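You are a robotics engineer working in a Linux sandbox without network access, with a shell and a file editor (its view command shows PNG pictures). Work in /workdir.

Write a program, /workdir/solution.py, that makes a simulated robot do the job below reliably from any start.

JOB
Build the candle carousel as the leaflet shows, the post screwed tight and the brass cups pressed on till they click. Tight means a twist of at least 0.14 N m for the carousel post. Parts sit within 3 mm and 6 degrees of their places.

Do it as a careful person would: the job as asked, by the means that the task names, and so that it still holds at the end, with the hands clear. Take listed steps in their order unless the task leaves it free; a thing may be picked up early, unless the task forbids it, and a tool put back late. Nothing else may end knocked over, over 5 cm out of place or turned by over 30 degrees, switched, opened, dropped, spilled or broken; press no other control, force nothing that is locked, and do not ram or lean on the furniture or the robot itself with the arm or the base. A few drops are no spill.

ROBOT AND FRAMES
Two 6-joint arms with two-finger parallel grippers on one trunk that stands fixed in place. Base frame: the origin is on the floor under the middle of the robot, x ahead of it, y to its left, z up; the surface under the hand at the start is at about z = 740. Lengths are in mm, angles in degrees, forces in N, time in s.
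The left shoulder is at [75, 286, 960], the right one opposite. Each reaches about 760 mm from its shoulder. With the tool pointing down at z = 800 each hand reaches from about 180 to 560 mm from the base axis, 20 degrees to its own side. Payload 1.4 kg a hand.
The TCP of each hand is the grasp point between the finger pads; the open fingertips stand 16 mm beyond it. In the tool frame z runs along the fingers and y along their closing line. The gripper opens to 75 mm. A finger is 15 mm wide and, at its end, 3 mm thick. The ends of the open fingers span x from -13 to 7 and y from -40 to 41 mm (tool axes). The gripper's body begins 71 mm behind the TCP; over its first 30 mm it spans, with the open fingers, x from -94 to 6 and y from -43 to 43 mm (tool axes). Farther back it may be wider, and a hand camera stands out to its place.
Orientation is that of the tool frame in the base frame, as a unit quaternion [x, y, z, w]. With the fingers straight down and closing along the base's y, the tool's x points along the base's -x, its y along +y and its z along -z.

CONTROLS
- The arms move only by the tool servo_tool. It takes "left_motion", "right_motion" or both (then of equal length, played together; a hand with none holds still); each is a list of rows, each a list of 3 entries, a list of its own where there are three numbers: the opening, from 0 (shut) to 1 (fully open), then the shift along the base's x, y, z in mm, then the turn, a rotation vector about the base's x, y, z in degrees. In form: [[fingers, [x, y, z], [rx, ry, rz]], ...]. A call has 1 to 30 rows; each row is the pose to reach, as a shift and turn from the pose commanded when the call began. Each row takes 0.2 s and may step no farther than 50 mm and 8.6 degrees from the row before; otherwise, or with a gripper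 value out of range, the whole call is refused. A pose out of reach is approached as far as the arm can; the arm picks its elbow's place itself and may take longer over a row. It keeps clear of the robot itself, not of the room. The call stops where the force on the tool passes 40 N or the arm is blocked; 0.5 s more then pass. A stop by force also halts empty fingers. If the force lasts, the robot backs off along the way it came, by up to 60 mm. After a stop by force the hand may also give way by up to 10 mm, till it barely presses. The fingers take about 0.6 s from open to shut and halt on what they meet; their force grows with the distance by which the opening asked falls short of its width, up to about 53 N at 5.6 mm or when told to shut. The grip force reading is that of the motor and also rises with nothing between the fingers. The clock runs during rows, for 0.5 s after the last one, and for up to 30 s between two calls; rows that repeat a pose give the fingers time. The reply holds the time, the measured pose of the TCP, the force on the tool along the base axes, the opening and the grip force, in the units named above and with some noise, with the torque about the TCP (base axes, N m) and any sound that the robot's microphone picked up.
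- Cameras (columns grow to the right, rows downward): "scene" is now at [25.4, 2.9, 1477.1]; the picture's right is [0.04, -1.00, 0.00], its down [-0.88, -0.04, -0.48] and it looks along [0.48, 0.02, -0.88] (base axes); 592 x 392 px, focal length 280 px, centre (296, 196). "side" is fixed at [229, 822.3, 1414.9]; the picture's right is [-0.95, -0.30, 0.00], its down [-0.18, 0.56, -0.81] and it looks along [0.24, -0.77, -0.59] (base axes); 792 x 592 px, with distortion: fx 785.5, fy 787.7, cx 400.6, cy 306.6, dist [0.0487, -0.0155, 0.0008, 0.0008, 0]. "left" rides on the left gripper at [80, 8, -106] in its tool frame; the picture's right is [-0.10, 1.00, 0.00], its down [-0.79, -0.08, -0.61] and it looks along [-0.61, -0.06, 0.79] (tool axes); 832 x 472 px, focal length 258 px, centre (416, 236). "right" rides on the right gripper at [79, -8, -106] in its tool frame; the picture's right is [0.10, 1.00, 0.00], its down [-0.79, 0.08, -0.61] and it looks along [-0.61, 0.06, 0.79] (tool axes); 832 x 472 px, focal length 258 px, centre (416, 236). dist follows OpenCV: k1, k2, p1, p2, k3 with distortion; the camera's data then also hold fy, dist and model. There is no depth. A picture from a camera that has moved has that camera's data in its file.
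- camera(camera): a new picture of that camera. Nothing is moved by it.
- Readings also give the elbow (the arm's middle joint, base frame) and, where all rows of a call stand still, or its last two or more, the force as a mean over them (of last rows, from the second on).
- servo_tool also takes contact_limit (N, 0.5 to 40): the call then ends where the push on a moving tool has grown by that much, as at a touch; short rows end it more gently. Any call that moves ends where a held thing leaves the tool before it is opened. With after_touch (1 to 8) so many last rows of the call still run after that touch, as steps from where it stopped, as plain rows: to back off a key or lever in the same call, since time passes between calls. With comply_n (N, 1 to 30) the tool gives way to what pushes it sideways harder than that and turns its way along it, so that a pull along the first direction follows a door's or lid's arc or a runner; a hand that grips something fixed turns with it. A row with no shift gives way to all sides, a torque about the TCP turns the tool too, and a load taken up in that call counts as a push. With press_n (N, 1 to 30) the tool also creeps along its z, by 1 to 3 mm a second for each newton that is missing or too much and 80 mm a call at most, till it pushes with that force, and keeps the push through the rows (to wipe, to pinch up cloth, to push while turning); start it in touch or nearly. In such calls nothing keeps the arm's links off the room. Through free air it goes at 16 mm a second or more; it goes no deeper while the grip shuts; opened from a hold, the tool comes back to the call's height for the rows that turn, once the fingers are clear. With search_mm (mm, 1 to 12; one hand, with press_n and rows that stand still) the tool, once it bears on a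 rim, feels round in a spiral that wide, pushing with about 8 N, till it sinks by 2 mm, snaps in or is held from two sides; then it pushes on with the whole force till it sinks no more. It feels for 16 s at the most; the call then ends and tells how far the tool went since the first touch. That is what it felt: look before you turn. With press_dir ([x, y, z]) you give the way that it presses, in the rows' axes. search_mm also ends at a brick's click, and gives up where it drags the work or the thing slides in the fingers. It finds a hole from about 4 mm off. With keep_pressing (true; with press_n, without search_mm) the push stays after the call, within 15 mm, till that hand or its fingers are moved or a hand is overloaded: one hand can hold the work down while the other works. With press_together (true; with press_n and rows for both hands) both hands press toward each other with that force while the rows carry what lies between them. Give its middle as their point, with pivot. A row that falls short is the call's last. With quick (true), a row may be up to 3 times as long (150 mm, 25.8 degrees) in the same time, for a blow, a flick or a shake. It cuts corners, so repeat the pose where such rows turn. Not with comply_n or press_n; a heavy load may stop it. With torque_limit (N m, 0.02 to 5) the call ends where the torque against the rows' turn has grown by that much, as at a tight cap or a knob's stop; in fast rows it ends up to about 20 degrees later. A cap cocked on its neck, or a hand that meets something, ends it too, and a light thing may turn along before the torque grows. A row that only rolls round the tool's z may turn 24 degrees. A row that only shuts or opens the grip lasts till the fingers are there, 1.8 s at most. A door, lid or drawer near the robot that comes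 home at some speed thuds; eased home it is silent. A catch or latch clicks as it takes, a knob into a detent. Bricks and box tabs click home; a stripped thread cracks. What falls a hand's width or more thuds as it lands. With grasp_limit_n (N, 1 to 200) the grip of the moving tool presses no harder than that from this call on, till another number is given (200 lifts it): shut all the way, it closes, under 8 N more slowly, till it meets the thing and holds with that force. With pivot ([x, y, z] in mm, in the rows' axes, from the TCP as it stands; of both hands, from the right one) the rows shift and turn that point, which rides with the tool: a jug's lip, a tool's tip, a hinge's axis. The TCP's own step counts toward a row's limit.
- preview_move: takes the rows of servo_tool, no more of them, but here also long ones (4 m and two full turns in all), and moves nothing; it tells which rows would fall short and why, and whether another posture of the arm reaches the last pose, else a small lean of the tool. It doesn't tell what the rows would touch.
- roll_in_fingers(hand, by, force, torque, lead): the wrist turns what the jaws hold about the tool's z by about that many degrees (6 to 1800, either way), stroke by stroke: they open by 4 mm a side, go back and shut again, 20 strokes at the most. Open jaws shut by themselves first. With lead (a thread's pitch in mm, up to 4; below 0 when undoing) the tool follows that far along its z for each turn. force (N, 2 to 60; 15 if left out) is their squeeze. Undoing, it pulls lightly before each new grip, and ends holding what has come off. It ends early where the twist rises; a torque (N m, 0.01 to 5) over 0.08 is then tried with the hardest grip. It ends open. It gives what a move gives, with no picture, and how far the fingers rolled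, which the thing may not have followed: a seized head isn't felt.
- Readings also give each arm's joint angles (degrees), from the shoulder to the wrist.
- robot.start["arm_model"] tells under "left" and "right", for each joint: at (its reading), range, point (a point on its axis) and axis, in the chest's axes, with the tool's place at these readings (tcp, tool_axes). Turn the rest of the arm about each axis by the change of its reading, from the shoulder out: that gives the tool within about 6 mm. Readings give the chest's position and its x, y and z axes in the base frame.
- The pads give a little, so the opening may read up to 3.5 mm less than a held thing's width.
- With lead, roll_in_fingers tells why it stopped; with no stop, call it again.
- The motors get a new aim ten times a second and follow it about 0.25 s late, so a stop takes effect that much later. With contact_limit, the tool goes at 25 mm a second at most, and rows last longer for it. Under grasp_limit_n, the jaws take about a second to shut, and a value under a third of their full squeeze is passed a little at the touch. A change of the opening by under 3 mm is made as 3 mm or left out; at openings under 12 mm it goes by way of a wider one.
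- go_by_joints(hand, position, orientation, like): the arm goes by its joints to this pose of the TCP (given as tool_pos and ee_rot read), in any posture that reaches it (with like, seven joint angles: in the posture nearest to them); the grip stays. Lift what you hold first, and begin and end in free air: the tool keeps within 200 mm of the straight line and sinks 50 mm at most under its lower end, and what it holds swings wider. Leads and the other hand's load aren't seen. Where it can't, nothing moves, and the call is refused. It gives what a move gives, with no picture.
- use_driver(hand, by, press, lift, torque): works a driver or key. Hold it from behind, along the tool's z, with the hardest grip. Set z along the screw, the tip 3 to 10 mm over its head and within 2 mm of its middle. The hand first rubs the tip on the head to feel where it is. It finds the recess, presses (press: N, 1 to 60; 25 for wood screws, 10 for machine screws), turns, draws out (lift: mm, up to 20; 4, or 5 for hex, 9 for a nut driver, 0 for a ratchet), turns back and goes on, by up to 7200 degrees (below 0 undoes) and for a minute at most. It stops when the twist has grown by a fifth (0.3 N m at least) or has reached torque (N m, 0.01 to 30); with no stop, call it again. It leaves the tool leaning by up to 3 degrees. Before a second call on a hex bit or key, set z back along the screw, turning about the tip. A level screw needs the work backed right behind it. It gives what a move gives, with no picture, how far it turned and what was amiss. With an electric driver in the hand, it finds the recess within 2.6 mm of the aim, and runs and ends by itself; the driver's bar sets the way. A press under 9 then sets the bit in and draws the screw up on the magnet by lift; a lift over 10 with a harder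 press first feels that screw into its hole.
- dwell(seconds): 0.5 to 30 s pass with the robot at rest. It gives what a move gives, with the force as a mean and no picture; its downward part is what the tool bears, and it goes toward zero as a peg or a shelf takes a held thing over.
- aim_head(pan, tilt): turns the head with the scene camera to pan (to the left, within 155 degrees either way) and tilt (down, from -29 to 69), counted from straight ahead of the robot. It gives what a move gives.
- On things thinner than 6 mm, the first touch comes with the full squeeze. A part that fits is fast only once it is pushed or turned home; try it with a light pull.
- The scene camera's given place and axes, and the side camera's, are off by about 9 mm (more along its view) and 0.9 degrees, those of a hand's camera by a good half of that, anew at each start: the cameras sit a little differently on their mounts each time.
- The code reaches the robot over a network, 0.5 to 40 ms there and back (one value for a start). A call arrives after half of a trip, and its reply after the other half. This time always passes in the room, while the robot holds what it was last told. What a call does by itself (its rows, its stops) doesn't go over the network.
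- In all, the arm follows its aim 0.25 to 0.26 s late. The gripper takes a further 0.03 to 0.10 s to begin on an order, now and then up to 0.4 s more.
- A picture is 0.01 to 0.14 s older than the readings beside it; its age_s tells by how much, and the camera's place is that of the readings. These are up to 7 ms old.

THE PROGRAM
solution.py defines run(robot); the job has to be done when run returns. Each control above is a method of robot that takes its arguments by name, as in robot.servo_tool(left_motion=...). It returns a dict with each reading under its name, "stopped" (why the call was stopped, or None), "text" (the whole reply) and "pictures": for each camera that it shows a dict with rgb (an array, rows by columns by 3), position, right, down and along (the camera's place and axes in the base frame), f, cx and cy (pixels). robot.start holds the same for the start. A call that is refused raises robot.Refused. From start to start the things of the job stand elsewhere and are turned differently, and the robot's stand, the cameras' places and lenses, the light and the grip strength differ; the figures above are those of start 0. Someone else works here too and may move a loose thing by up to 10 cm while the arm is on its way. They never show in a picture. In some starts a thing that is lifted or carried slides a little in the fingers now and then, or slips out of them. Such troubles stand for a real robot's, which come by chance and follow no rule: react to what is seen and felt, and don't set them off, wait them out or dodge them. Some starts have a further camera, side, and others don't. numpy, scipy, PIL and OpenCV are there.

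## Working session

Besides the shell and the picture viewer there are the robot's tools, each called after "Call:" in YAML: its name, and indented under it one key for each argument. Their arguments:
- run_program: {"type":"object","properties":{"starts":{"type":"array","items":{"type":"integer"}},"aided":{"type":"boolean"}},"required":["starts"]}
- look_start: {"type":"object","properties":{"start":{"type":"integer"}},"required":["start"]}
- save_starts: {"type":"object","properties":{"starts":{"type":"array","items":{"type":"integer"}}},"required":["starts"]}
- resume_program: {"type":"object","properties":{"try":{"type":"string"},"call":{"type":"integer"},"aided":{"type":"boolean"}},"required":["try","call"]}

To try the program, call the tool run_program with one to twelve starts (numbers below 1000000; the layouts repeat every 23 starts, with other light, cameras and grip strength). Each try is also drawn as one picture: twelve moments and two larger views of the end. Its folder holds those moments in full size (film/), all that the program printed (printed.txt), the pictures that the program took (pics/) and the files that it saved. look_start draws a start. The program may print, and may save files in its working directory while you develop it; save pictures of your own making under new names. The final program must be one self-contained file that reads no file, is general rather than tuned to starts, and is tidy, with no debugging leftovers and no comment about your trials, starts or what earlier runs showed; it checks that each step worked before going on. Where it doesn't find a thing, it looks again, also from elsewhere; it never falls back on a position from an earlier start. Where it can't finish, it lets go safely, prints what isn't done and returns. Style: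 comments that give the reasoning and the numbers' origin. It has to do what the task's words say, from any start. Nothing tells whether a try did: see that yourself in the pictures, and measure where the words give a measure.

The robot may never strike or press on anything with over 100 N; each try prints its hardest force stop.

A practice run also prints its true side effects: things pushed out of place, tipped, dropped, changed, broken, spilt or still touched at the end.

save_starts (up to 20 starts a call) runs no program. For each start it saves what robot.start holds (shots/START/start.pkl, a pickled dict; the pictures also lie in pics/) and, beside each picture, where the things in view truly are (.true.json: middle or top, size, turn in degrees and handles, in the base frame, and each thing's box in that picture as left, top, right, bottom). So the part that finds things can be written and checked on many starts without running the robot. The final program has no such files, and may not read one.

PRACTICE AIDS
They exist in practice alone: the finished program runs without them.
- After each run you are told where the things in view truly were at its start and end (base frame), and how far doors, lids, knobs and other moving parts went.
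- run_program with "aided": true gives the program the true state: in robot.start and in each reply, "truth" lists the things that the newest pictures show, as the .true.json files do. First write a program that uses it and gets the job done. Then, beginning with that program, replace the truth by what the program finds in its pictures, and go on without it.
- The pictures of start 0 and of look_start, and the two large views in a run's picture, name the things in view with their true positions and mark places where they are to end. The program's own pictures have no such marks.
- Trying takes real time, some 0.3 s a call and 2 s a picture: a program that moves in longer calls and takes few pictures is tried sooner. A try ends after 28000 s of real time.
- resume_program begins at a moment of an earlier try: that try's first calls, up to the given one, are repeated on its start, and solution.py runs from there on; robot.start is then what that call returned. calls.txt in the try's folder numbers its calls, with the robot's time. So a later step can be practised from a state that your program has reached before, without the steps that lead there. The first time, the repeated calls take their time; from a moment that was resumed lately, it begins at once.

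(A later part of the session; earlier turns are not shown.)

View /workdir/runs/003_start0/film.png

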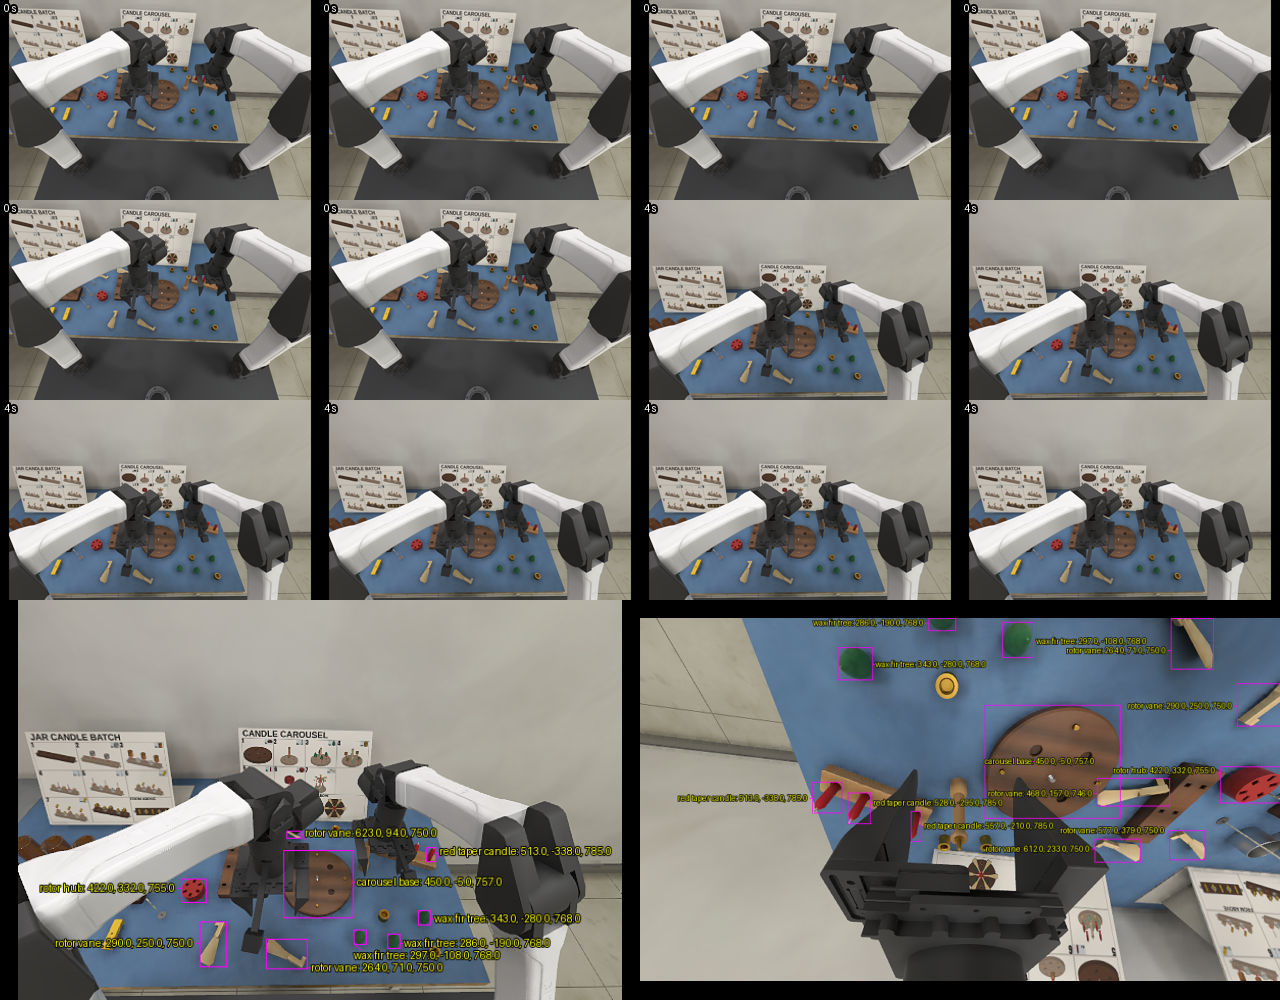

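```bash
cd /workdir; cat > kin0.py <<'E'
import numpy as np, pickle
from scipy.spatial.transform import Rotation as Ro
np.set_printoptions(precision=2,suppress=True,linewidth=160)
IDX=[0,1,3,4,5,6]
def zero_model(m):
    at=np.array(m['at'])[IDX]; P=np.array(m['point'])[IDX]; A=np.array(m['axis'])[IDX]
    A/=np.linalg.norm(A,axis=1)[:,None]
    R=np.eye(3); t=np.zeros(3); P0=[];A0=[]
    q0=np.array([0,0,90,0,90,0.])
    for i in range(6):
        P0.append(R@P[i]+t); A0.append(R@A[i])
        Ri=Ro.from_rotvec(np.radians(q0[i]-at[i])*A[i]).as_matrix()
        t=R@(P[i]-Ri@P[i])+t; R=R@Ri
    return np.array(P0),np.array(A0),R@np.array(m['tcp'])+t,R@np.array(m['tool_axes']).T
if __name__=='__main__':
  for i in [0,5,12]:
    s=pickle.load(open(f'shots/{i}/start.pkl','rb'))
    print(s['chest position'],s['chest axes'],s['head pan, tilt'], s['pictures']['left']['f'],s['pictures']['right']['f'],s['pictures']['scene']['f'])
    for h in ['left','right']:
        P,A,t,R=zero_model(s['arm_model'][h]); 
        if i==0: print(h);print(np.hstack([P,A]));print(t);print(R)
        p=s['pictures'][h]; Rt=Ro.from_quat(s[h+'_ee_rot']).as_matrix()
        print(h,t,Rt.T@(p['position']-s[h+'_tool_pos']),(Rt.T@np.array([p['right'],p['down'],p['along']]).T).T.round(3).tolist())
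  for i in range(23):
    s=pickle.load(open(f'shots/{i}/start.pkl','rb'))
    print(i,s['chest position'],[ (p['f'],p['cx'],p['cy'],p['rgb'].shape[:2], 'dist' in p) for k,p in s['pictures'].items() if k!='side'])
E
python3 kin0.py
```

```text
[0.1, 0.0, 959.8] [[1.0, 0.0, 0.0], [0.0, 1.0, 0.0], [0.0, 0.0, 1.0]] [2.3, 61.1] 257.8 257.8 279.7
left
[[ 60.   300.   -40.9    0.     0.    -1.  ]
 [ 79.96 299.96   0.    -0.     1.     0.  ]
 [ 80.   300.01 264.06  -0.     1.    -0.  ]
 [325.04 299.98 324.04  -0.     1.     0.  ]
 [399.08 299.98 363.49  -0.     0.     1.  ]
 [434.34 299.96 324.01  -1.     0.     0.  ]]
[565.37 300.01 280.01]
[[-0.  0.  1.]
 [ 0.  1. -0.]
 [-1.  0. -0.]]
left [565.37 300.01 280.01] [  80.09    7.53 -105.84] [[-0.097, 0.995, -0.0], [-0.786, -0.077, -0.614], [-0.611, -0.059, 0.789]]
right
[[  60.   -300.    -40.9     0.      0.      1.  ]
 [  79.99 -300.01   -0.      0.      1.      0.  ]
 [  79.99 -299.96  264.05    0.      1.      0.  ]
 [ 325.06 -299.97  324.      0.      1.     -0.  ]
 [ 399.02 -300.01  363.43    0.     -0.     -1.  ]
 [ 434.36 -300.06  323.96    1.     -0.      0.  ]]
[ 565.38 -300.09  279.9 ]
[[ 0.  0.  1.]
 [-0.  1. -0.]
 [-1. -0.  0.]]
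right [ 565.38 -300.09  279.9 ] [  79.7    -6.81 -106.29] [[0.097, 0.995, 0.002], [-0.786, 0.077, -0.614], [-0.611, 0.058, 0.79]]
[0.1, -0.1, 960.2] [[1.0, 0.0, 0.0], [0.0, 1.0, 0.0], [0.0, 0.0, 1.0]] [4.2, 61.3] 257.8 257.8 228.8
left [565.3  299.93 279.89] [  79.67    7.55 -106.17] [[-0.096, 0.995, 0.0], [-0.788, -0.076, -0.612], [-0.609, -0.059, 0.791]]
right [ 565.3  -299.94  279.84] [  80.23   -7.39 -106.59] [[0.099, 0.995, 0.0], [-0.786, 0.078, -0.613], [-0.61, 0.06, 0.79]]
[-0.1, -0.1, 960.1] [[1.0, 0.0, 0.0], [0.0, 1.0, 0.0], [0.0, 0.0, 1.0]] [27.7, 64.5] 257.8 257.8 243.8
left [565.32 299.98 279.96] [  79.01    7.72 -105.81] [[-0.097, 0.995, 0.001], [-0.787, -0.076, -0.613], [-0.61, -0.06, 0.79]]
right [ 565.27 -300.    279.97] [  79.51   -8.71 -106.72] [[0.098, 0.995, -0.0], [-0.786, 0.077, -0.613], [-0.61, 0.06, 0.79]]
0 [0.1, 0.0, 959.8] [(279.7, 296.0, 196.0, (392, 592), False), (257.8, 416.0, 236.0, (472, 832), False), (257.8, 416.0, 236.0, (472, 832), False)]
1 [0.1, 0.1, 960.1] [(291.1, 296.0, 196.0, (392, 592), False), (257.8, 416.0, 236.0, (472, 832), False), (257.8, 416.0, 236.0, (472, 832), False)]
2 [-0.3, -0.0, 960.0] [(257.5, 296.0, 196.0, (392, 592), False), (257.8, 416.0, 236.0, (472, 832), False), (257.8, 416.0, 236.0, (472, 832), False)]
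3 [0.0, -0.1, 960.0] [(223.5, 296.0, 196.0, (392, 592), False), (257.8, 416.0, 236.0, (472, 832), False), (257.8, 416.0, 236.0, (472, 832), False)]
4 [-0.2, -0.0, 959.9] [(233.0, 296.0, 196.0, (392, 592), False), (257.8, 416.0, 236.0, (472, 832), False), (257.8, 416.0, 236.0, (472, 832), False)]
5 [0.1, -0.1, 960.2] [(228.8, 296.0, 196.0, (392, 592), False), (257.8, 416.0, 236.0, (472, 832), False), (257.8, 416.0, 236.0, (472, 832), False)]
6 [-0.0, 0.0, 959.9] [(274.8, 296.0, 196.0, (392, 592), False), (257.8, 416.0, 236.0, (472, 832), False), (257.8, 416.0, 236.0, (472, 832), False)]
7 [-0.1, -0.1, 959.8] [(301.4, 296.0, 196.0, (392, 592), False), (257.8, 416.0, 236.0, (472, 832), False), (257.8, 416.0, 236.0, (472, 832), False)]
8 [0.0, -0.1, 960.0] [(286.6, 296.0, 196.0, (392, 592), False), (257.8, 416.0, 236.0, (472, 832), False), (257.8, 416.0, 236.0, (472, 832), False)]
9 [0.0, -0.0, 960.0] [(295.6, 296.0, 196.0, (392, 592), False), (257.8, 416.0, 236.0, (472, 832), False), (257.8, 416.0, 236.0, (472, 832), False)]
10 [-0.0, 0.1, 960.0] [(305.6, 296.0, 196.0, (392, 592), False), (257.8, 416.0, 236.0, (472, 832), False), (257.8, 416.0, 236.0, (472, 832), False)]
11 [0.0, -0.1, 959.9] [(289.5, 296.0, 196.0, (392, 592), False), (257.8, 416.0, 236.0, (472, 832), False), (257.8, 416.0, 236.0, (472, 832), False)]
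12 [-0.1, -0.1, 960.1] [(243.8, 296.0, 196.0, (392, 592), False), (257.8, 416.0, 236.0, (472, 832), False), (257.8, 416.0, 236.0, (472, 832), False)]
13 [-0.1, -0.0, 959.9] [(235.5, 296.0, 196.0, (392, 592), False), (257.8, 416.0, 236.0, (472, 832), False), (257.8, 416.0, 236.0, (472, 832), False)]
14 [-0.0, 0.1, 959.9] [(287.4, 296.0, 196.0, (392, 592), False), (257.8, 416.0, 236.0, (472, 832), False), (257.8, 416.0, 236.0, (472, 832), False)]
15 [0.0, 0.1, 960.0] [(227.1, 296.0, 196.0, (392, 592), False), (257.8, 416.0, 236.0, (472, 832), False), (257.8, 416.0, 236.0, (472, 832), False)]
16 [0.0, -0.1, 960.0] [(269.8, 296.0, 196.0, (392, 592), False), (257.8, 416.0, 236.0, (472, 832), False), (257.8, 416.0, 236.0, (472, 832), False)]
17 [0.1, 0.1, 959.9] [(229.4, 296.0, 196.0, (392, 592), False), (257.8, 416.0, 236.0, (472, 832), False), (257.8, 416.0, 236.0, (472, 832), False)]
18 [0.1, 0.2, 960.2] [(243.2, 296.0, 196.0, (392, 592), False), (257.8, 416.0, 236.0, (472, 832), False), (257.8, 416.0, 236.0, (472, 832), False)]
19 [-0.1, -0.2, 959.9] [(246.8, 296.0, 196.0, (392, 592), False), (257.8, 416.0, 236.0, (472, 832), False), (257.8, 416.0, 236.0, (472, 832), False)]
20 [-0.1, -0.0, 960.1] [(291.4, 296.0, 196.0, (392, 592), False), (257.8, 416.0, 236.0, (472, 832), False), (257.8, 416.0, 236.0, (472, 832), False)]
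21 [-0.1, 0.1, 960.1] [(274.8, 296.0, 196.0, (392, 592), False), (257.8, 416.0, 236.0, (472, 832), False), (257.8, 416.0, 236.0, (472, 832), False)]
22 [0.1, -0.2, 959.8] [(233.9, 296.0, 196.0, (392, 592), False), (257.8, 416.0, 236.0, (472, 832), False), (257.8, 416.0, 236.0, (472, 832), False)]
```

```bash
cd /workdir; cat > dev.py <<'E'
import numpy as np, pickle, time
from scipy.spatial.transform import Rotation as Ro
np.set_printoptions(precision=2,suppress=True,linewidth=160)
def rot(v): return Ro.from_rotvec(np.radians(v)).as_matrix()
def rv(R): return np.degrees(Ro.from_matrix(R).as_rotvec())
def Rx(a): return rot([a,0,0])
def Ry(a): return rot([0,a,0])
def Rz(a): return rot([0,0,a])
DOWN=np.diag([-1.,1,-1])
def tool(yaw=0,pitch=0,roll=0):
    "pitch>0: fingers lean away (forward)"
    return Rz(yaw)@Rx(roll)@Ry(-pitch)@DOWN
SIDE={'left':1,'right':-1}
def fk(h,q):
    s=SIDE[h]
    R=Rz(-s*q[0]); p=np.array([60,300*s,960.])+R@[20,0,0]
    R=R@Ry(q[1]); p=p+R@[0,0,264.05]
    R=R@Ry(q[2]-90); p=p+R@[245.05,0,60]
    R=R@Ry(q[3]); p=p+R@[74,0,0]
    R=R@Rz(s*(q[4]-90))@Rx(-s*q[5]); p=p+R@[166.3,0,-44.05]
    return p,R@np.array([[0,0,1],[0,1,0],[-1,0,0.]])
LO=np.array([-148,-88,2,-88,2,-118.]);HI=np.array([173,118,175,88,178,118.])
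def ik(h,p,R,q=None):
    if q is None:
        s=SIDE[h]; a=np.degrees(np.arctan2(p[1]-300*s,p[0]-60)); y=np.degrees(np.arctan2(-R[1,0],-R[0,0]))
        q=np.array([-s*a,35,90,55,90,-s*((a-y+180)%360-180)])
    q=np.array(q,float)
    def e(q):
        a,B=fk(h,q); return np.r_[p-a,3*rv(R@B.T)]
    for i in range(40):
        r=e(q)
        if np.abs(r).max()<.01: break
        J=np.array([(r-e(q+d*.01))/.01 for d in np.eye(6)]).T
        dq=np.linalg.solve(J.T@J+.01*np.eye(6),J.T@r); q+=dq*min(1,20/np.abs(dq).max())
    return q,(min((q-LO).min(),(HI-q).min()) if np.abs(r).max()<.1 else -99)
class Rob:
    def __init__(s,robot):
        s.r=robot; s.st=dict(robot.start); s.log=[]; s.g={h:min(1,s.st[h+'_gripper_width']/75) for h in SIDE}; s.n=0
    def up(s,r,name=''):
        s.n+=1
        s.st.update({k:v for k,v in r.items() if k!='pictures'}); return r
    def pose(s,h): return np.array(s.st[h+'_tool_pos']),Ro.from_quat(s.st[h+'_ee_rot']).as_matrix()
    def q(s,h): return np.array(s.st[h+'_joint angles'])[[0,1,3,4,5,6]]
    def servo(s,h,rows,**k):
        return s.up(s.r.servo_tool(**{h+'_motion':[[float(g),[float(x) for x in a],[float(x) for x in b]] for g,a,b in rows]},**k))
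    def move(s,h,p=None,R=None,g=None,step=40,astep=8,**k):
        if g is not None: s.g[h]=g
        while True:
            p0,R0=s.pose(h)
            d=np.zeros(3) if p is None else np.array(p)-p0; w=np.zeros(3) if R is None else rv(R@R0.T)
            n=int(max(1,np.ceil(np.linalg.norm(d)/step),np.ceil(np.linalg.norm(w)/astep)))
            r=s.servo(h,[(s.g[h],d*i/n,w*i/n) for i in range(1,min(n,30)+1)],**k)
            if r['stopped']: print('STOP',r['stopped'])
            if n<=30 or r['stopped']: return r
    def grip(s,h,g,**k):
        s.g[h]=g; return s.servo(h,[(g,[0,0,0],[0,0,0])]*2,**k)
    def pic(s,c,tag=''):
        r=s.r.camera(camera=c); s.n+=1
        p=dict(r['pictures'][c]); p['cam']=c; p['tag']=tag; p['n']=s.n
        if c in SIDE: p['q']=s.q(c); p['pose']=s.pose(c); p['w']=s.st[c+'_gripper_width']
        p['truth']=r.get('truth')
        s.log.append({k:v for k,v in p.items() if k!='rgb'}); return p
    def save(s): pickle.dump(s.log,open('log.pkl','wb'))
    def show(s,h,t=''):
        st=s.st; print(s.n,t,h,st['clock'],st[h+'_tool_pos'],'F',st[h+'_contact_force'],'M',st[h+'_moment'],'w',st[h+'_gripper_width'],st[h+'_gripper_force'],st['stopped'])
CAM={'left':(np.array([80,7.5,-106]),np.array([[-0.097,0.995,0],[-0.787,-0.076,-0.613],[-0.61,-0.06,0.79]]).T),
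     'right':(np.array([80,-7.5,-106]),np.array([[0.097,0.995,0],[-0.787,0.076,-0.613],[-0.61,0.06,0.79]]).T)}
def look_pose(h,target,dist,R,up=20,side=0):
    "tool position so that the target shows `up` degrees above the picture's middle"
    c,C=CAM[h]; d=np.array([np.tan(np.radians(side)),-np.tan(np.radians(up)),1]); d/=np.linalg.norm(d)
    return np.array(target)-R@(c+C@d*dist)
E
python3 - <<'E'
from dev import *
s=pickle.load(open('shots/0/start.pkl','rb'))
for h in SIDE:
    q=np.array(s[h+'_joint angles'])[[0,1,3,4,5,6]]
    print(fk(h,q),s[h+'_tool_pos'],ik(h,np.array(s[h+'_tool_pos']),DOWN),q)
# reach map pointing down (radial yaw)
for pitch in [0,15,30,-15]:
  print('pitch',pitch)
  for z in [750,780,850,900,950,1000,1050]:
    ok=[r for r in range(60,800,10) if ik('left',np.array([60+r,300,z]),tool(0,pitch))[1]>2]
    print('  ',z,(min(ok),max(ok)) if ok else None)
E
```

```text
(array([262.93,  74.16, 997.88]), array([[-1.,  0.,  0.],
       [ 0.,  1., -0.],
       [-0., -0., -1.]])) [263.2, 74.4, 997.9] (array([42.38, 13.89, 84.9 , 81.21, 90.  , 42.38]), np.float64(6.786090148194546)) [42.5 13.7 85.1 81.  90.1 42.4]
(array([ 340.71, -199.77,  961.86]), array([[-1., -0., -0.],
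       [-0.,  1., -0.],
       [ 0., -0., -1.]])) [340.8, -199.9, 961.9] (array([17.13, 14.91, 91.79, 73.3 , 90.  , 17.13]), np.float64(14.703999835286965)) [17.2 15.  91.7 73.4 90.1 17.2]
pitch 0
   750 (70, 490)
   780 (60, 480)
   850 (60, 470)
   900 (60, 450)
   950 (60, 410)
   1000 (110, 330)
   1050 None
pitch 15
   750 (130, 550)
   780 (110, 550)
   850 (60, 530)
   900 (60, 520)
   950 (60, 490)
   1000 (80, 460)
   1050 (140, 400)
pitch 30
   750 (200, 610)
   780 (190, 610)
   850 (70, 600)
   900 (60, 580)
   950 (60, 560)
   1000 (60, 540)
   1050 (90, 500)
pitch -15
   750 (60, 420)
   780 (60, 420)
   850 (60, 390)
   900 (60, 350)
   950 (60, 280)
   1000 None
   1050 None
```

```bash
cd /workdir; cat > solution.py <<'E'
import sys; sys.path.insert(0,'/workdir')
from dev import *
def run(robot):
    b=Rob(robot); rng=np.random.default_rng(1)
    T=robot.start['truth']; base=np.array([t['centre'] for t in T if 'base' in t['name']][0])
    park={'left':[230,400,960],'right':[230,-400,960]}
    b.move('left',park['left'],tool()); b.move('right',park['right'],tool())
    for h in SIDE:
        for g in [0,0.2,0.4,0.6,0.8,1]:
            b.grip(h,g); b.pic(h,'grip')
    b.up(robot.aim_head(pan=0,tilt=60)); b.pic('scene')
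    for h in SIDE:
        n=0; s=SIDE[h]; poses=[]
        while len(poses)<30:
            R=tool(-s*35+rng.uniform(-70,70),rng.uniform(-15,30),rng.uniform(-15,15))
            p=look_pose(h,base,rng.uniform(230,330),R,rng.uniform(10,25),rng.uniform(-25,25))
            c=p+R@CAM[h][0]
            if p[2]<900 or c[2]<920 or p[0]<220 or c[0]<180 or s*p[1]<-100 or ik(h,p,R)[1]<5: continue
            poses.append((p,R))
        for p,R in poses:
            b.move(h,p,R); b.pic(h,'base'); a,B=b.pose(h); print(h,a-p,rv(B@R.T),b.st[h+'_contact_force'])
        b.move(h,park[h],tool())
    b.save()
E
```

```text
(no output)
```

Call:
run_program:
  starts: [0]
  aided: true

```text
start 0: the program ran to its end; ended at 153 s after 150 calls; force stops 0; side effects: none; picture: runs/004_start0/film.png
truly, at the start (base frame, mm): carousel base middle [450.0, -5.0, 757.0], turned -90.0 degrees; red taper candle middle [557.0, -210.0, 785.0], turned -109.0 degrees; wax fir tree middle [638.0, -260.0, 768.0], turned -90.0 degrees; red taper candle middle [543.0, -253.0, 785.0], turned -109.0 degrees; wax fir tree middle [297.0, -108.0, 768.0], turned -113.0 degrees; red taper candle middle [528.0, -295.0, 785.0], turned -109.0 degrees; wax fir tree middle [343.0, -280.0, 768.0], turned -18.0 degrees; red taper candle middle [513.0, -338.0, 785.0], turned -109.0 degrees; wax fir tree middle [286.0, -190.0, 768.0], turned 25.0 degrees; rotor hub middle [422.0, 332.0, 755.0], turned -119.0 degrees; rotor vane middle [468.0, 157.0, 746.0], turned -61.0 degrees; rotor vane middle [612.0, 233.0, 750.0], turned 79.0 degrees; rotor vane middle [264.0, 71.0, 750.0], turned 62.0 degrees; rotor vane middle [290.0, 250.0, 750.0], turned 170.0 degrees; rotor vane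 middle [623.0, 94.0, 750.0], turned -125.0 degrees; rotor vane middle [577.0, 379.0, 750.0], turned 65.0 degrees
truly, at the end (base frame, mm): carousel base middle [450.0, -5.0, 757.0], turned -90.0 degrees; red taper candle middle [557.0, -210.0, 785.0], turned -109.0 degrees; wax fir tree middle [638.0, -260.0, 768.0], turned -90.0 degrees; red taper candle middle [543.0, -253.0, 785.0], turned -109.0 degrees; wax fir tree middle [297.0, -108.0, 768.0], turned -113.0 degrees; red taper candle middle [528.0, -295.0, 785.0], turned -109.0 degrees; wax fir tree middle [343.0, -280.0, 768.0], turned -18.0 degrees; red taper candle middle [513.0, -338.0, 785.0], turned -109.0 degrees; wax fir tree middle [286.0, -190.0, 768.0], turned 25.0 degrees; rotor hub middle [422.0, 332.0, 755.0], turned -119.0 degrees; rotor vane middle [468.0, 157.0, 746.0], turned -61.0 degrees; rotor vane middle [612.0, 233.0, 750.0], turned 79.0 degrees; rotor vane middle [264.0, 71.0, 750.0], turned 62.0 degrees; rotor vane middle [290.0, 250.0, 750.0], turned 170.0 degrees; rotor vane middle [623.0, 94.0, 750.0], turned -125.0 degrees; rotor vane middle [577.0, 379.0, 750.0], turned 65.0 degrees
2 -1.1   0.48] [-0.22 -0.12 -0.36] [2.6, -2.8, -0.3]
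left [-1.44  1.45  2.25] [-0.27 -0.36  0.68] [-0.1, 0.9, 0.2]
left [ 1.27 -0.21 -2.62] [ 0.37  0.48 -0.52] [0.4, 0.1, 0.3]
left [ 1.25 -1.15  1.76] [-0.63  0.21  0.29] [-1.6, 2.4, -1.1]
left [-0.59 -0.06  2.15] [-0.46 -0.22 -0.55] [4.1, -5.0, 1.0]
left [ 0.07  0.7  -4.18] [-0.1  -0.15  0.43] [0.2, -1.0, 1.2]
left [-1.26 -0.78 -0.74] [ 0.39  0.34 -0.58] [1.2, 0.4, 0.1]
left [0.41 0.39 3.59] [-0.44 -0.18  0.7 ] [-4.6, 1.7, -2.1]
left [ 0.03 -0.6  -1.  ] [ 0.02 -0.06 -0.21] [-4.5, 3.8, -0.9]
left [ 0.04  1.93 -2.2 ] [ 0.53  0.33 -0.12] [-2.2, 0.1, -0.7]
right [ 1.06 -1.43  2.64] [0.3  0.32 0.1 ] [-5.0, -4.6, -2.1]
right [-0.42  0.38 -2.12] [-0.23 -0.17  0.32] [6.0, 2.6, 2.0]
right [ 0.14 -1.78 -2.89] [ 0.11  0.17 -0.57] [-3.0, -2.6, 0.0]
right [0.23 1.16 2.72] [-0.17 -0.34  0.33] [-4.8, -2.4, -1.7]
right [-0.91 -0.45  2.34] [-0.12  0.   -0.21] [-6.2, -1.5, -0.8]
right [ 0.18 -0.7  -6.22] [0.14 0.59 0.62] [0.4, -0.4, -0.1]
right [ 1.05 -0.5   2.75] [-0.41  0.02 -0.22] [-4.9, -3.4, -1.2]
right [-0.22  3.25 -1.43] [-0.17 -0.15 -0.45] [3.7, 2.0, -0.1]
right [-0.05 -1.34  3.47] [ 0.15 -0.16  0.36] [4.4, 1.6, 1.1]
right [-0.04 -1.04 -2.34] [-0.06  0.14 -0.52] [-1.6, -1.6, 0.6]
right [-0.99  0.44  2.  ] [ 0.26 -0.04  0.54] [-5.4, -2.4, -3.2]
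right [ 1.52  0.41 -0.62] [ 0.58 -0.43  0.15] [0.8, 0.9, -0.4]
right [-0.2  -0.48 -1.99] [-0.62 -0.17 -0.93] [2.5, 1.1, 0.4]
right [-0.26  0.82  0.89] [ 0.2  -0.82  0.37] [4.6, 2.1, 0.8]
right [ 1.58 -0.78  0.13] [-0.17  0.52 -0.32] [3.9, 3.8, 0.4]
right [-0.54  0.16  1.21] [ 0.03 -0.57 -0.22] [-4.2, -4.2, -1.7]
right [-0.14  1.43  1.6 ] [0.4  0.12 0.25] [2.6, 2.5, 0.2]
right [-0.14 -1.75 -0.81] [-0.05  0.21  0.07] [0.1, -2.5, 0.9]
right [-0.82  0.88 -3.32] [-0.48 -0.36 -0.11] [2.5, 1.9, 1.5]
right [-0.35 -0.74 -0.92] [0.14 0.36 0.08] [-0.6, -0.7, 0.1]
right [ 0.3  -0.55  3.13] [ 0.5  -0.21 -0.44] [-4.2, -3.3, -1.3]
right [-1.53  2.04 -0.31] [0.09 0.17 0.84] [-3.2, -3.4, -0.9]
right [ 0.49 -1.14  1.82] [-0.14 -0.05 -0.56] [-3.7, -1.4, -2.0]
right [ 2.33 -0.2  -2.38] [0.08 0.28 0.09] [3.5, 1.3, 1.9]
right [-1.43 -1.39  1.66] [-0.14 -0.39  0.21] [-2.4, -5.5, -1.5]
right [ 1.41  1.68 -1.85] [-0.53  0.26 -0.2 ] [-1.4, -0.3, -0.7]
right [-1.71 -1.8  -1.2 ] [-0.15  0.42 -0.03] [1.6, 0.9, 0.9]
right [ 0.88 -0.22  1.23] [ 0.39 -0.03 -0.59] [-2.8, -1.5, -1.7]
right [ 1.    1.24 -0.63] [ 0.26 -0.12  0.54] [2.9, 1.8, -1.4]
right [-1.6   0.08  2.24] [-0.09  0.   -0.21] [-3.6, -3.0, -1.2]
```

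```bash
cd /workdir; cat > vw.py <<'E'
import cv2,numpy as np,glob,pickle,json,sys
def montage(ims,cols,path,labels=None,scale=1):
    ims=[cv2.resize(i,None,fx=scale,fy=scale,interpolation=cv2.INTER_CUBIC if scale>1 else cv2.INTER_AREA) if scale!=1 else i.copy() for i in ims]
    H=max(i.shape[0] for i in ims);W=max(i.shape[1] for i in ims)
    out=np.zeros((H*((len(ims)+cols-1)//cols),W*cols,3),np.uint8)
    for k,i in enumerate(ims):
        if labels: cv2.putText(i,str(labels[k]),(3,14),0,0.5,(0,255,255),1)
        out[k//cols*H:k//cols*H+i.shape[0],k%cols*W:k%cols*W+i.shape[1]]=i
    cv2.imwrite(path,out)
def rundir(r): return sorted(glob.glob(f'/workdir/runs/{int(r):03d}_*'))[0]
def load(r):
    d=rundir(r); L=pickle.load(open(d+'/log.pkl','rb'))
    for p in L: p['file']=f"{d}/pics/{p['n']:03d}_{p['cam']}.png"
    return L
def bgr(p): return cv2.imread(p['file'])
E
python3 -c "
from vw import *
L=load(4); print([p['file'][-16:] for p in L[:3]]); 
B=[p for p in L if p['tag']=='base']
montage([bgr(p) for p in B[:4]+B[30:32]],2,'v/a.png')
G=[p for p in L if p['tag']=='grip']
montage([bgr(p)[150:400,216:616] for p in G[6:]],3,'v/b.png',[p['w'] for p in G[6:]],1.5)
"; ls runs/004_start0/pics | head -12
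```

```text
['ics/004_left.png', 'ics/006_left.png', 'ics/008_left.png']
000_left.json
000_left.png
000_right.json
000_right.png
000_scene.json
000_scene.png
000_side.json
000_side.png
005_left.json
005_left.png
007_left.json
007_left.png[ WARN:0@0.042] global loadsave.cpp:275 findDecoder imread_('/workdir/runs/004_start0/pics/030_left.png'): can't open/read file: check file path/integrity
[ WARN:0@0.042] global loadsave.cpp:275 findDecoder imread_('/workdir/runs/004_start0/pics/032_left.png'): can't open/read file: check file path/integrity
[ WARN:0@0.042] global loadsave.cpp:275 findDecoder imread_('/workdir/runs/004_start0/pics/034_left.png'): can't open/read file: check file path/integrity
[ WARN:0@0.064] global loadsave.cpp:275 findDecoder imread_('/workdir/runs/004_start0/pics/091_right.png'): can't open/read file: check file path/integrity
[ WARN:0@0.065] global loadsave.cpp:275 findDecoder imread_('/workdir/runs/004_start0/pics/093_right.png'): can't open/read file: check file path/integrity
Traceback (most recent call last):
  File "<string>", line 5, in <module>
    montage([bgr(p) for p in B[:4]+B[30:32]],2,'v/a.png')
    ~~~~~~~^^^^^^^^^^^^^^^^^^^^^^^^^^^^^^^^^^^^^^^^^^^^^^
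  File "/workdir/vw.py", line 3, in montage
    ims=[cv2.resize(i,None,fx=scale,fy=scale,interpolation=cv2.INTER_CUBIC if scale>1 else cv2.INTER_AREA) if scale!=1 else i.copy() for i in ims]
                                                                                                                            ^^^^^^
AttributeError: 'NoneType' object has no attribute 'copy'
```

View /workdir/v/a.png

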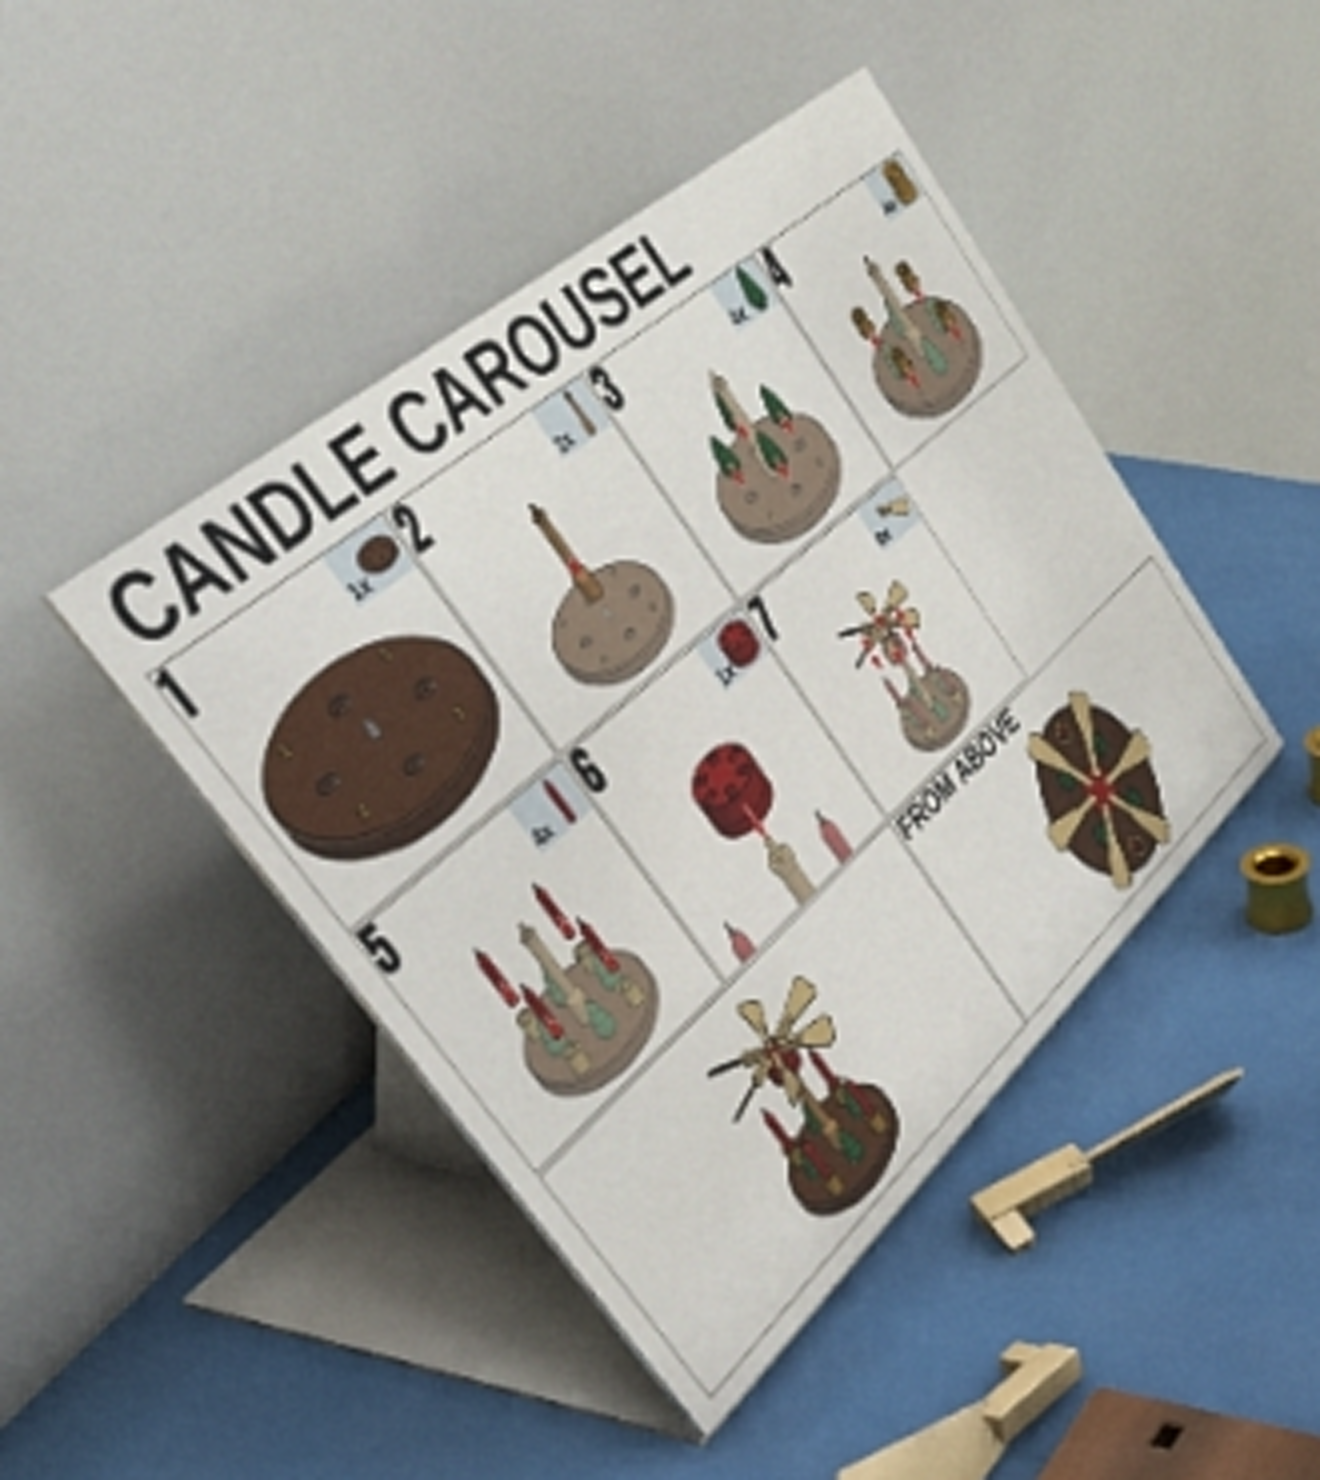

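View /workdir/v/b.png

```text
The path /workdir/v/b.png does not exist. Please provide a valid path.
```

```bash
cd /workdir; head -8 runs/004_start0/calls.txt; python3 - <<'E'
s=open('vw.py').read()
s=s.replace('''    for p in L: p['file']=f"{d}/pics/{p['n']:03d}_{p['cam']}.png"
''','''    F=sorted([f for f in glob.glob(d+'/pics/*.png') if not f.split('/')[-1].startswith('000_')],key=lambda f:int(f.split('/')[-1].split('_')[0]))
    for p,f in zip(L[::-1],F[::-1]): p['file']=f; assert p['cam'] in f.split('/')[-1]
''')
open('vw.py','w').write(s)
E
python3 -c "
from vw import *
L=load(4); print([p['file'][-16:] for p in L[:3]]); 
B=[p for p in L if p['tag']=='base']
montage([bgr(p) for p in B[:4]+B[30:32]],2,'v/a.png')
G=[p for p in L if p['tag']=='grip']
montage([bgr(p)[150:400,216:616] for p in G[6:]],3,'v/b.png',[p['w'] for p in G[6:]],1.5)
"
```

```text
1 2.4 s servo_tool
2 4.1 s servo_tool
3 5.5 s servo_tool
4 5.5 s camera
5 6.6 s servo_tool
6 6.7 s camera
7 7.8 s servo_tool
8 7.8 s camera
['ics/005_left.png', 'ics/007_left.png', 'ics/009_left.png']
```

View /workdir/v/a.png

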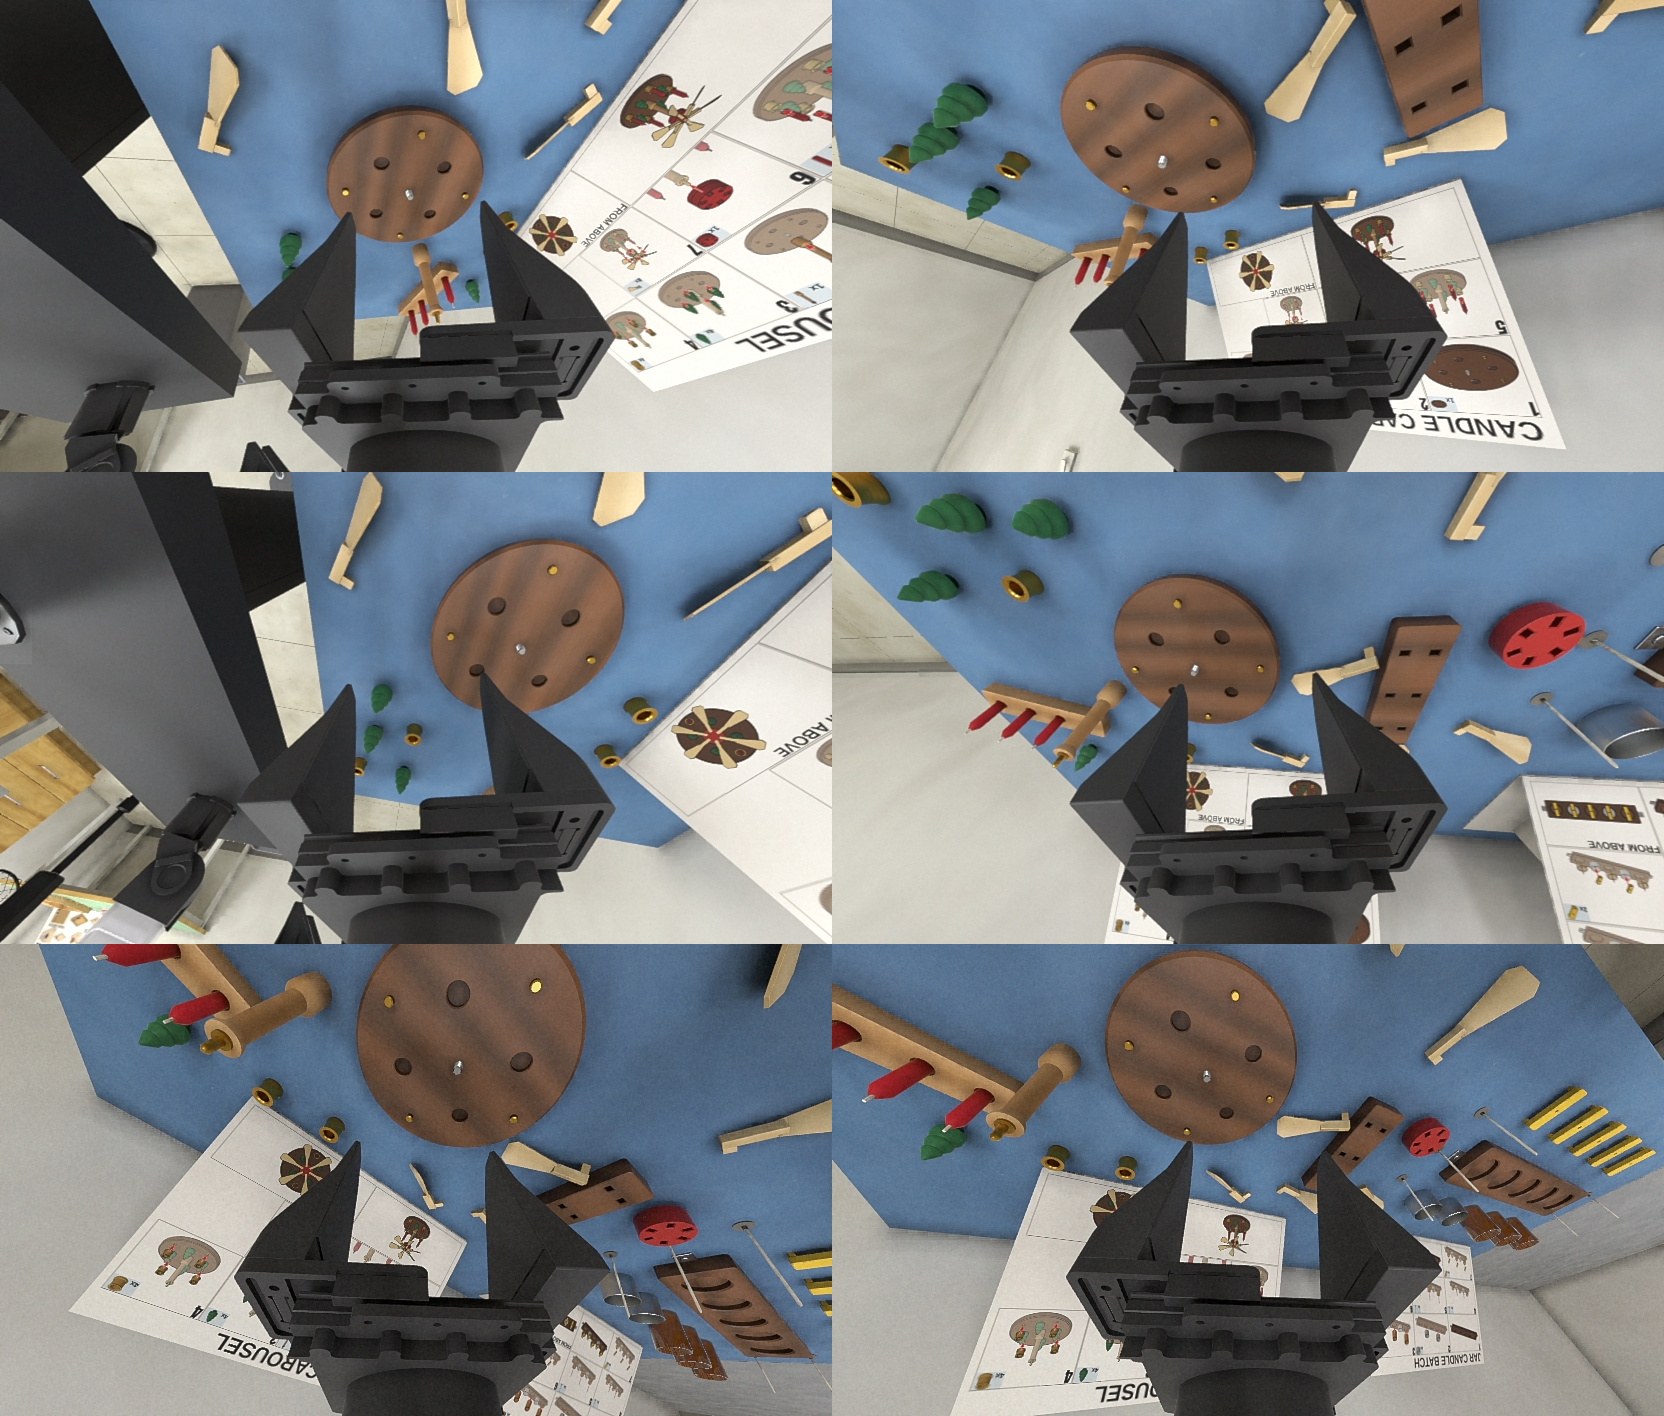

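View /workdir/v/b.png

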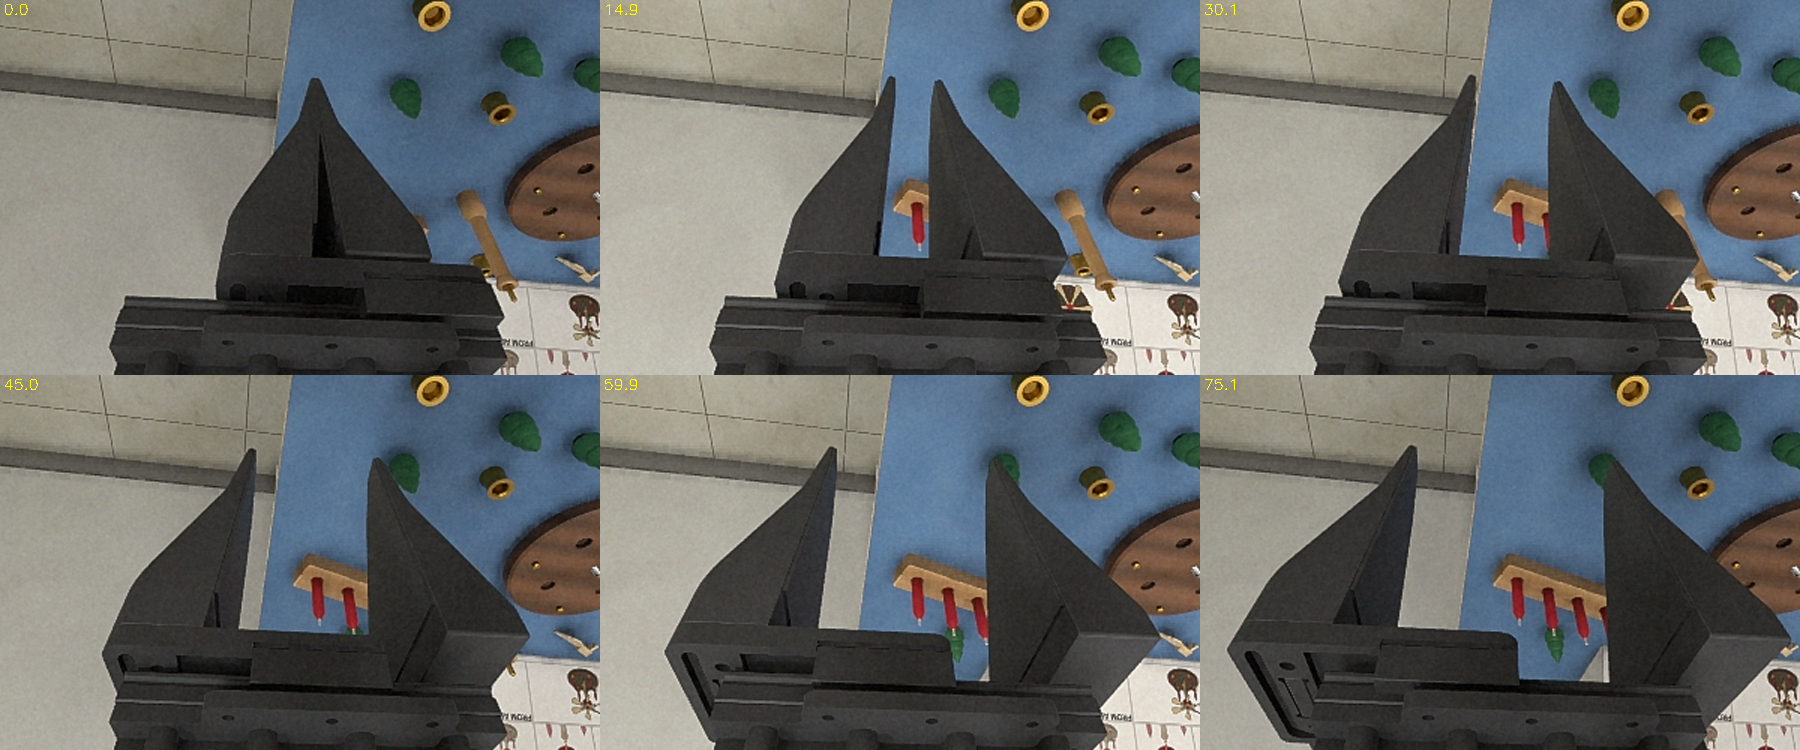

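```bash
cd /workdir; cat >> vw.py <<'E'
def camof(p): return np.array(p['position'],float),np.array([p['right'],p['down'],p['along']],float).T
def proj(p,X,cam=None):
    c,C=cam or camof(p); x=(np.atleast_2d(X)-c)@C
    return x[:,:2]/x[:,2:]*p['f']+[p['cx']-.5,p['cy']-.5]
def rect(p,im,cen,half,res,cam=None):
    g=np.arange(-half,half,res); X,Y=np.meshgrid(g,g)
    P=np.stack([cen[0]-Y,cen[1]-X,cen[2]+0*X],-1).reshape(-1,3)
    uv=proj(p,P,cam).reshape(len(g),len(g),2).astype(np.float32)
    return cv2.remap(im,uv[...,0],uv[...,1],cv2.INTER_CUBIC)
E
python3 -c "
from vw import *
L=load(4)
B=[p for p in L if p['tag']=='base']
montage([rect(p,bgr(p),[450,-5,758],140,1) for p in B[:10]+B[30:40]],5,'v/a.png')
"
```

```text
(no output)
```

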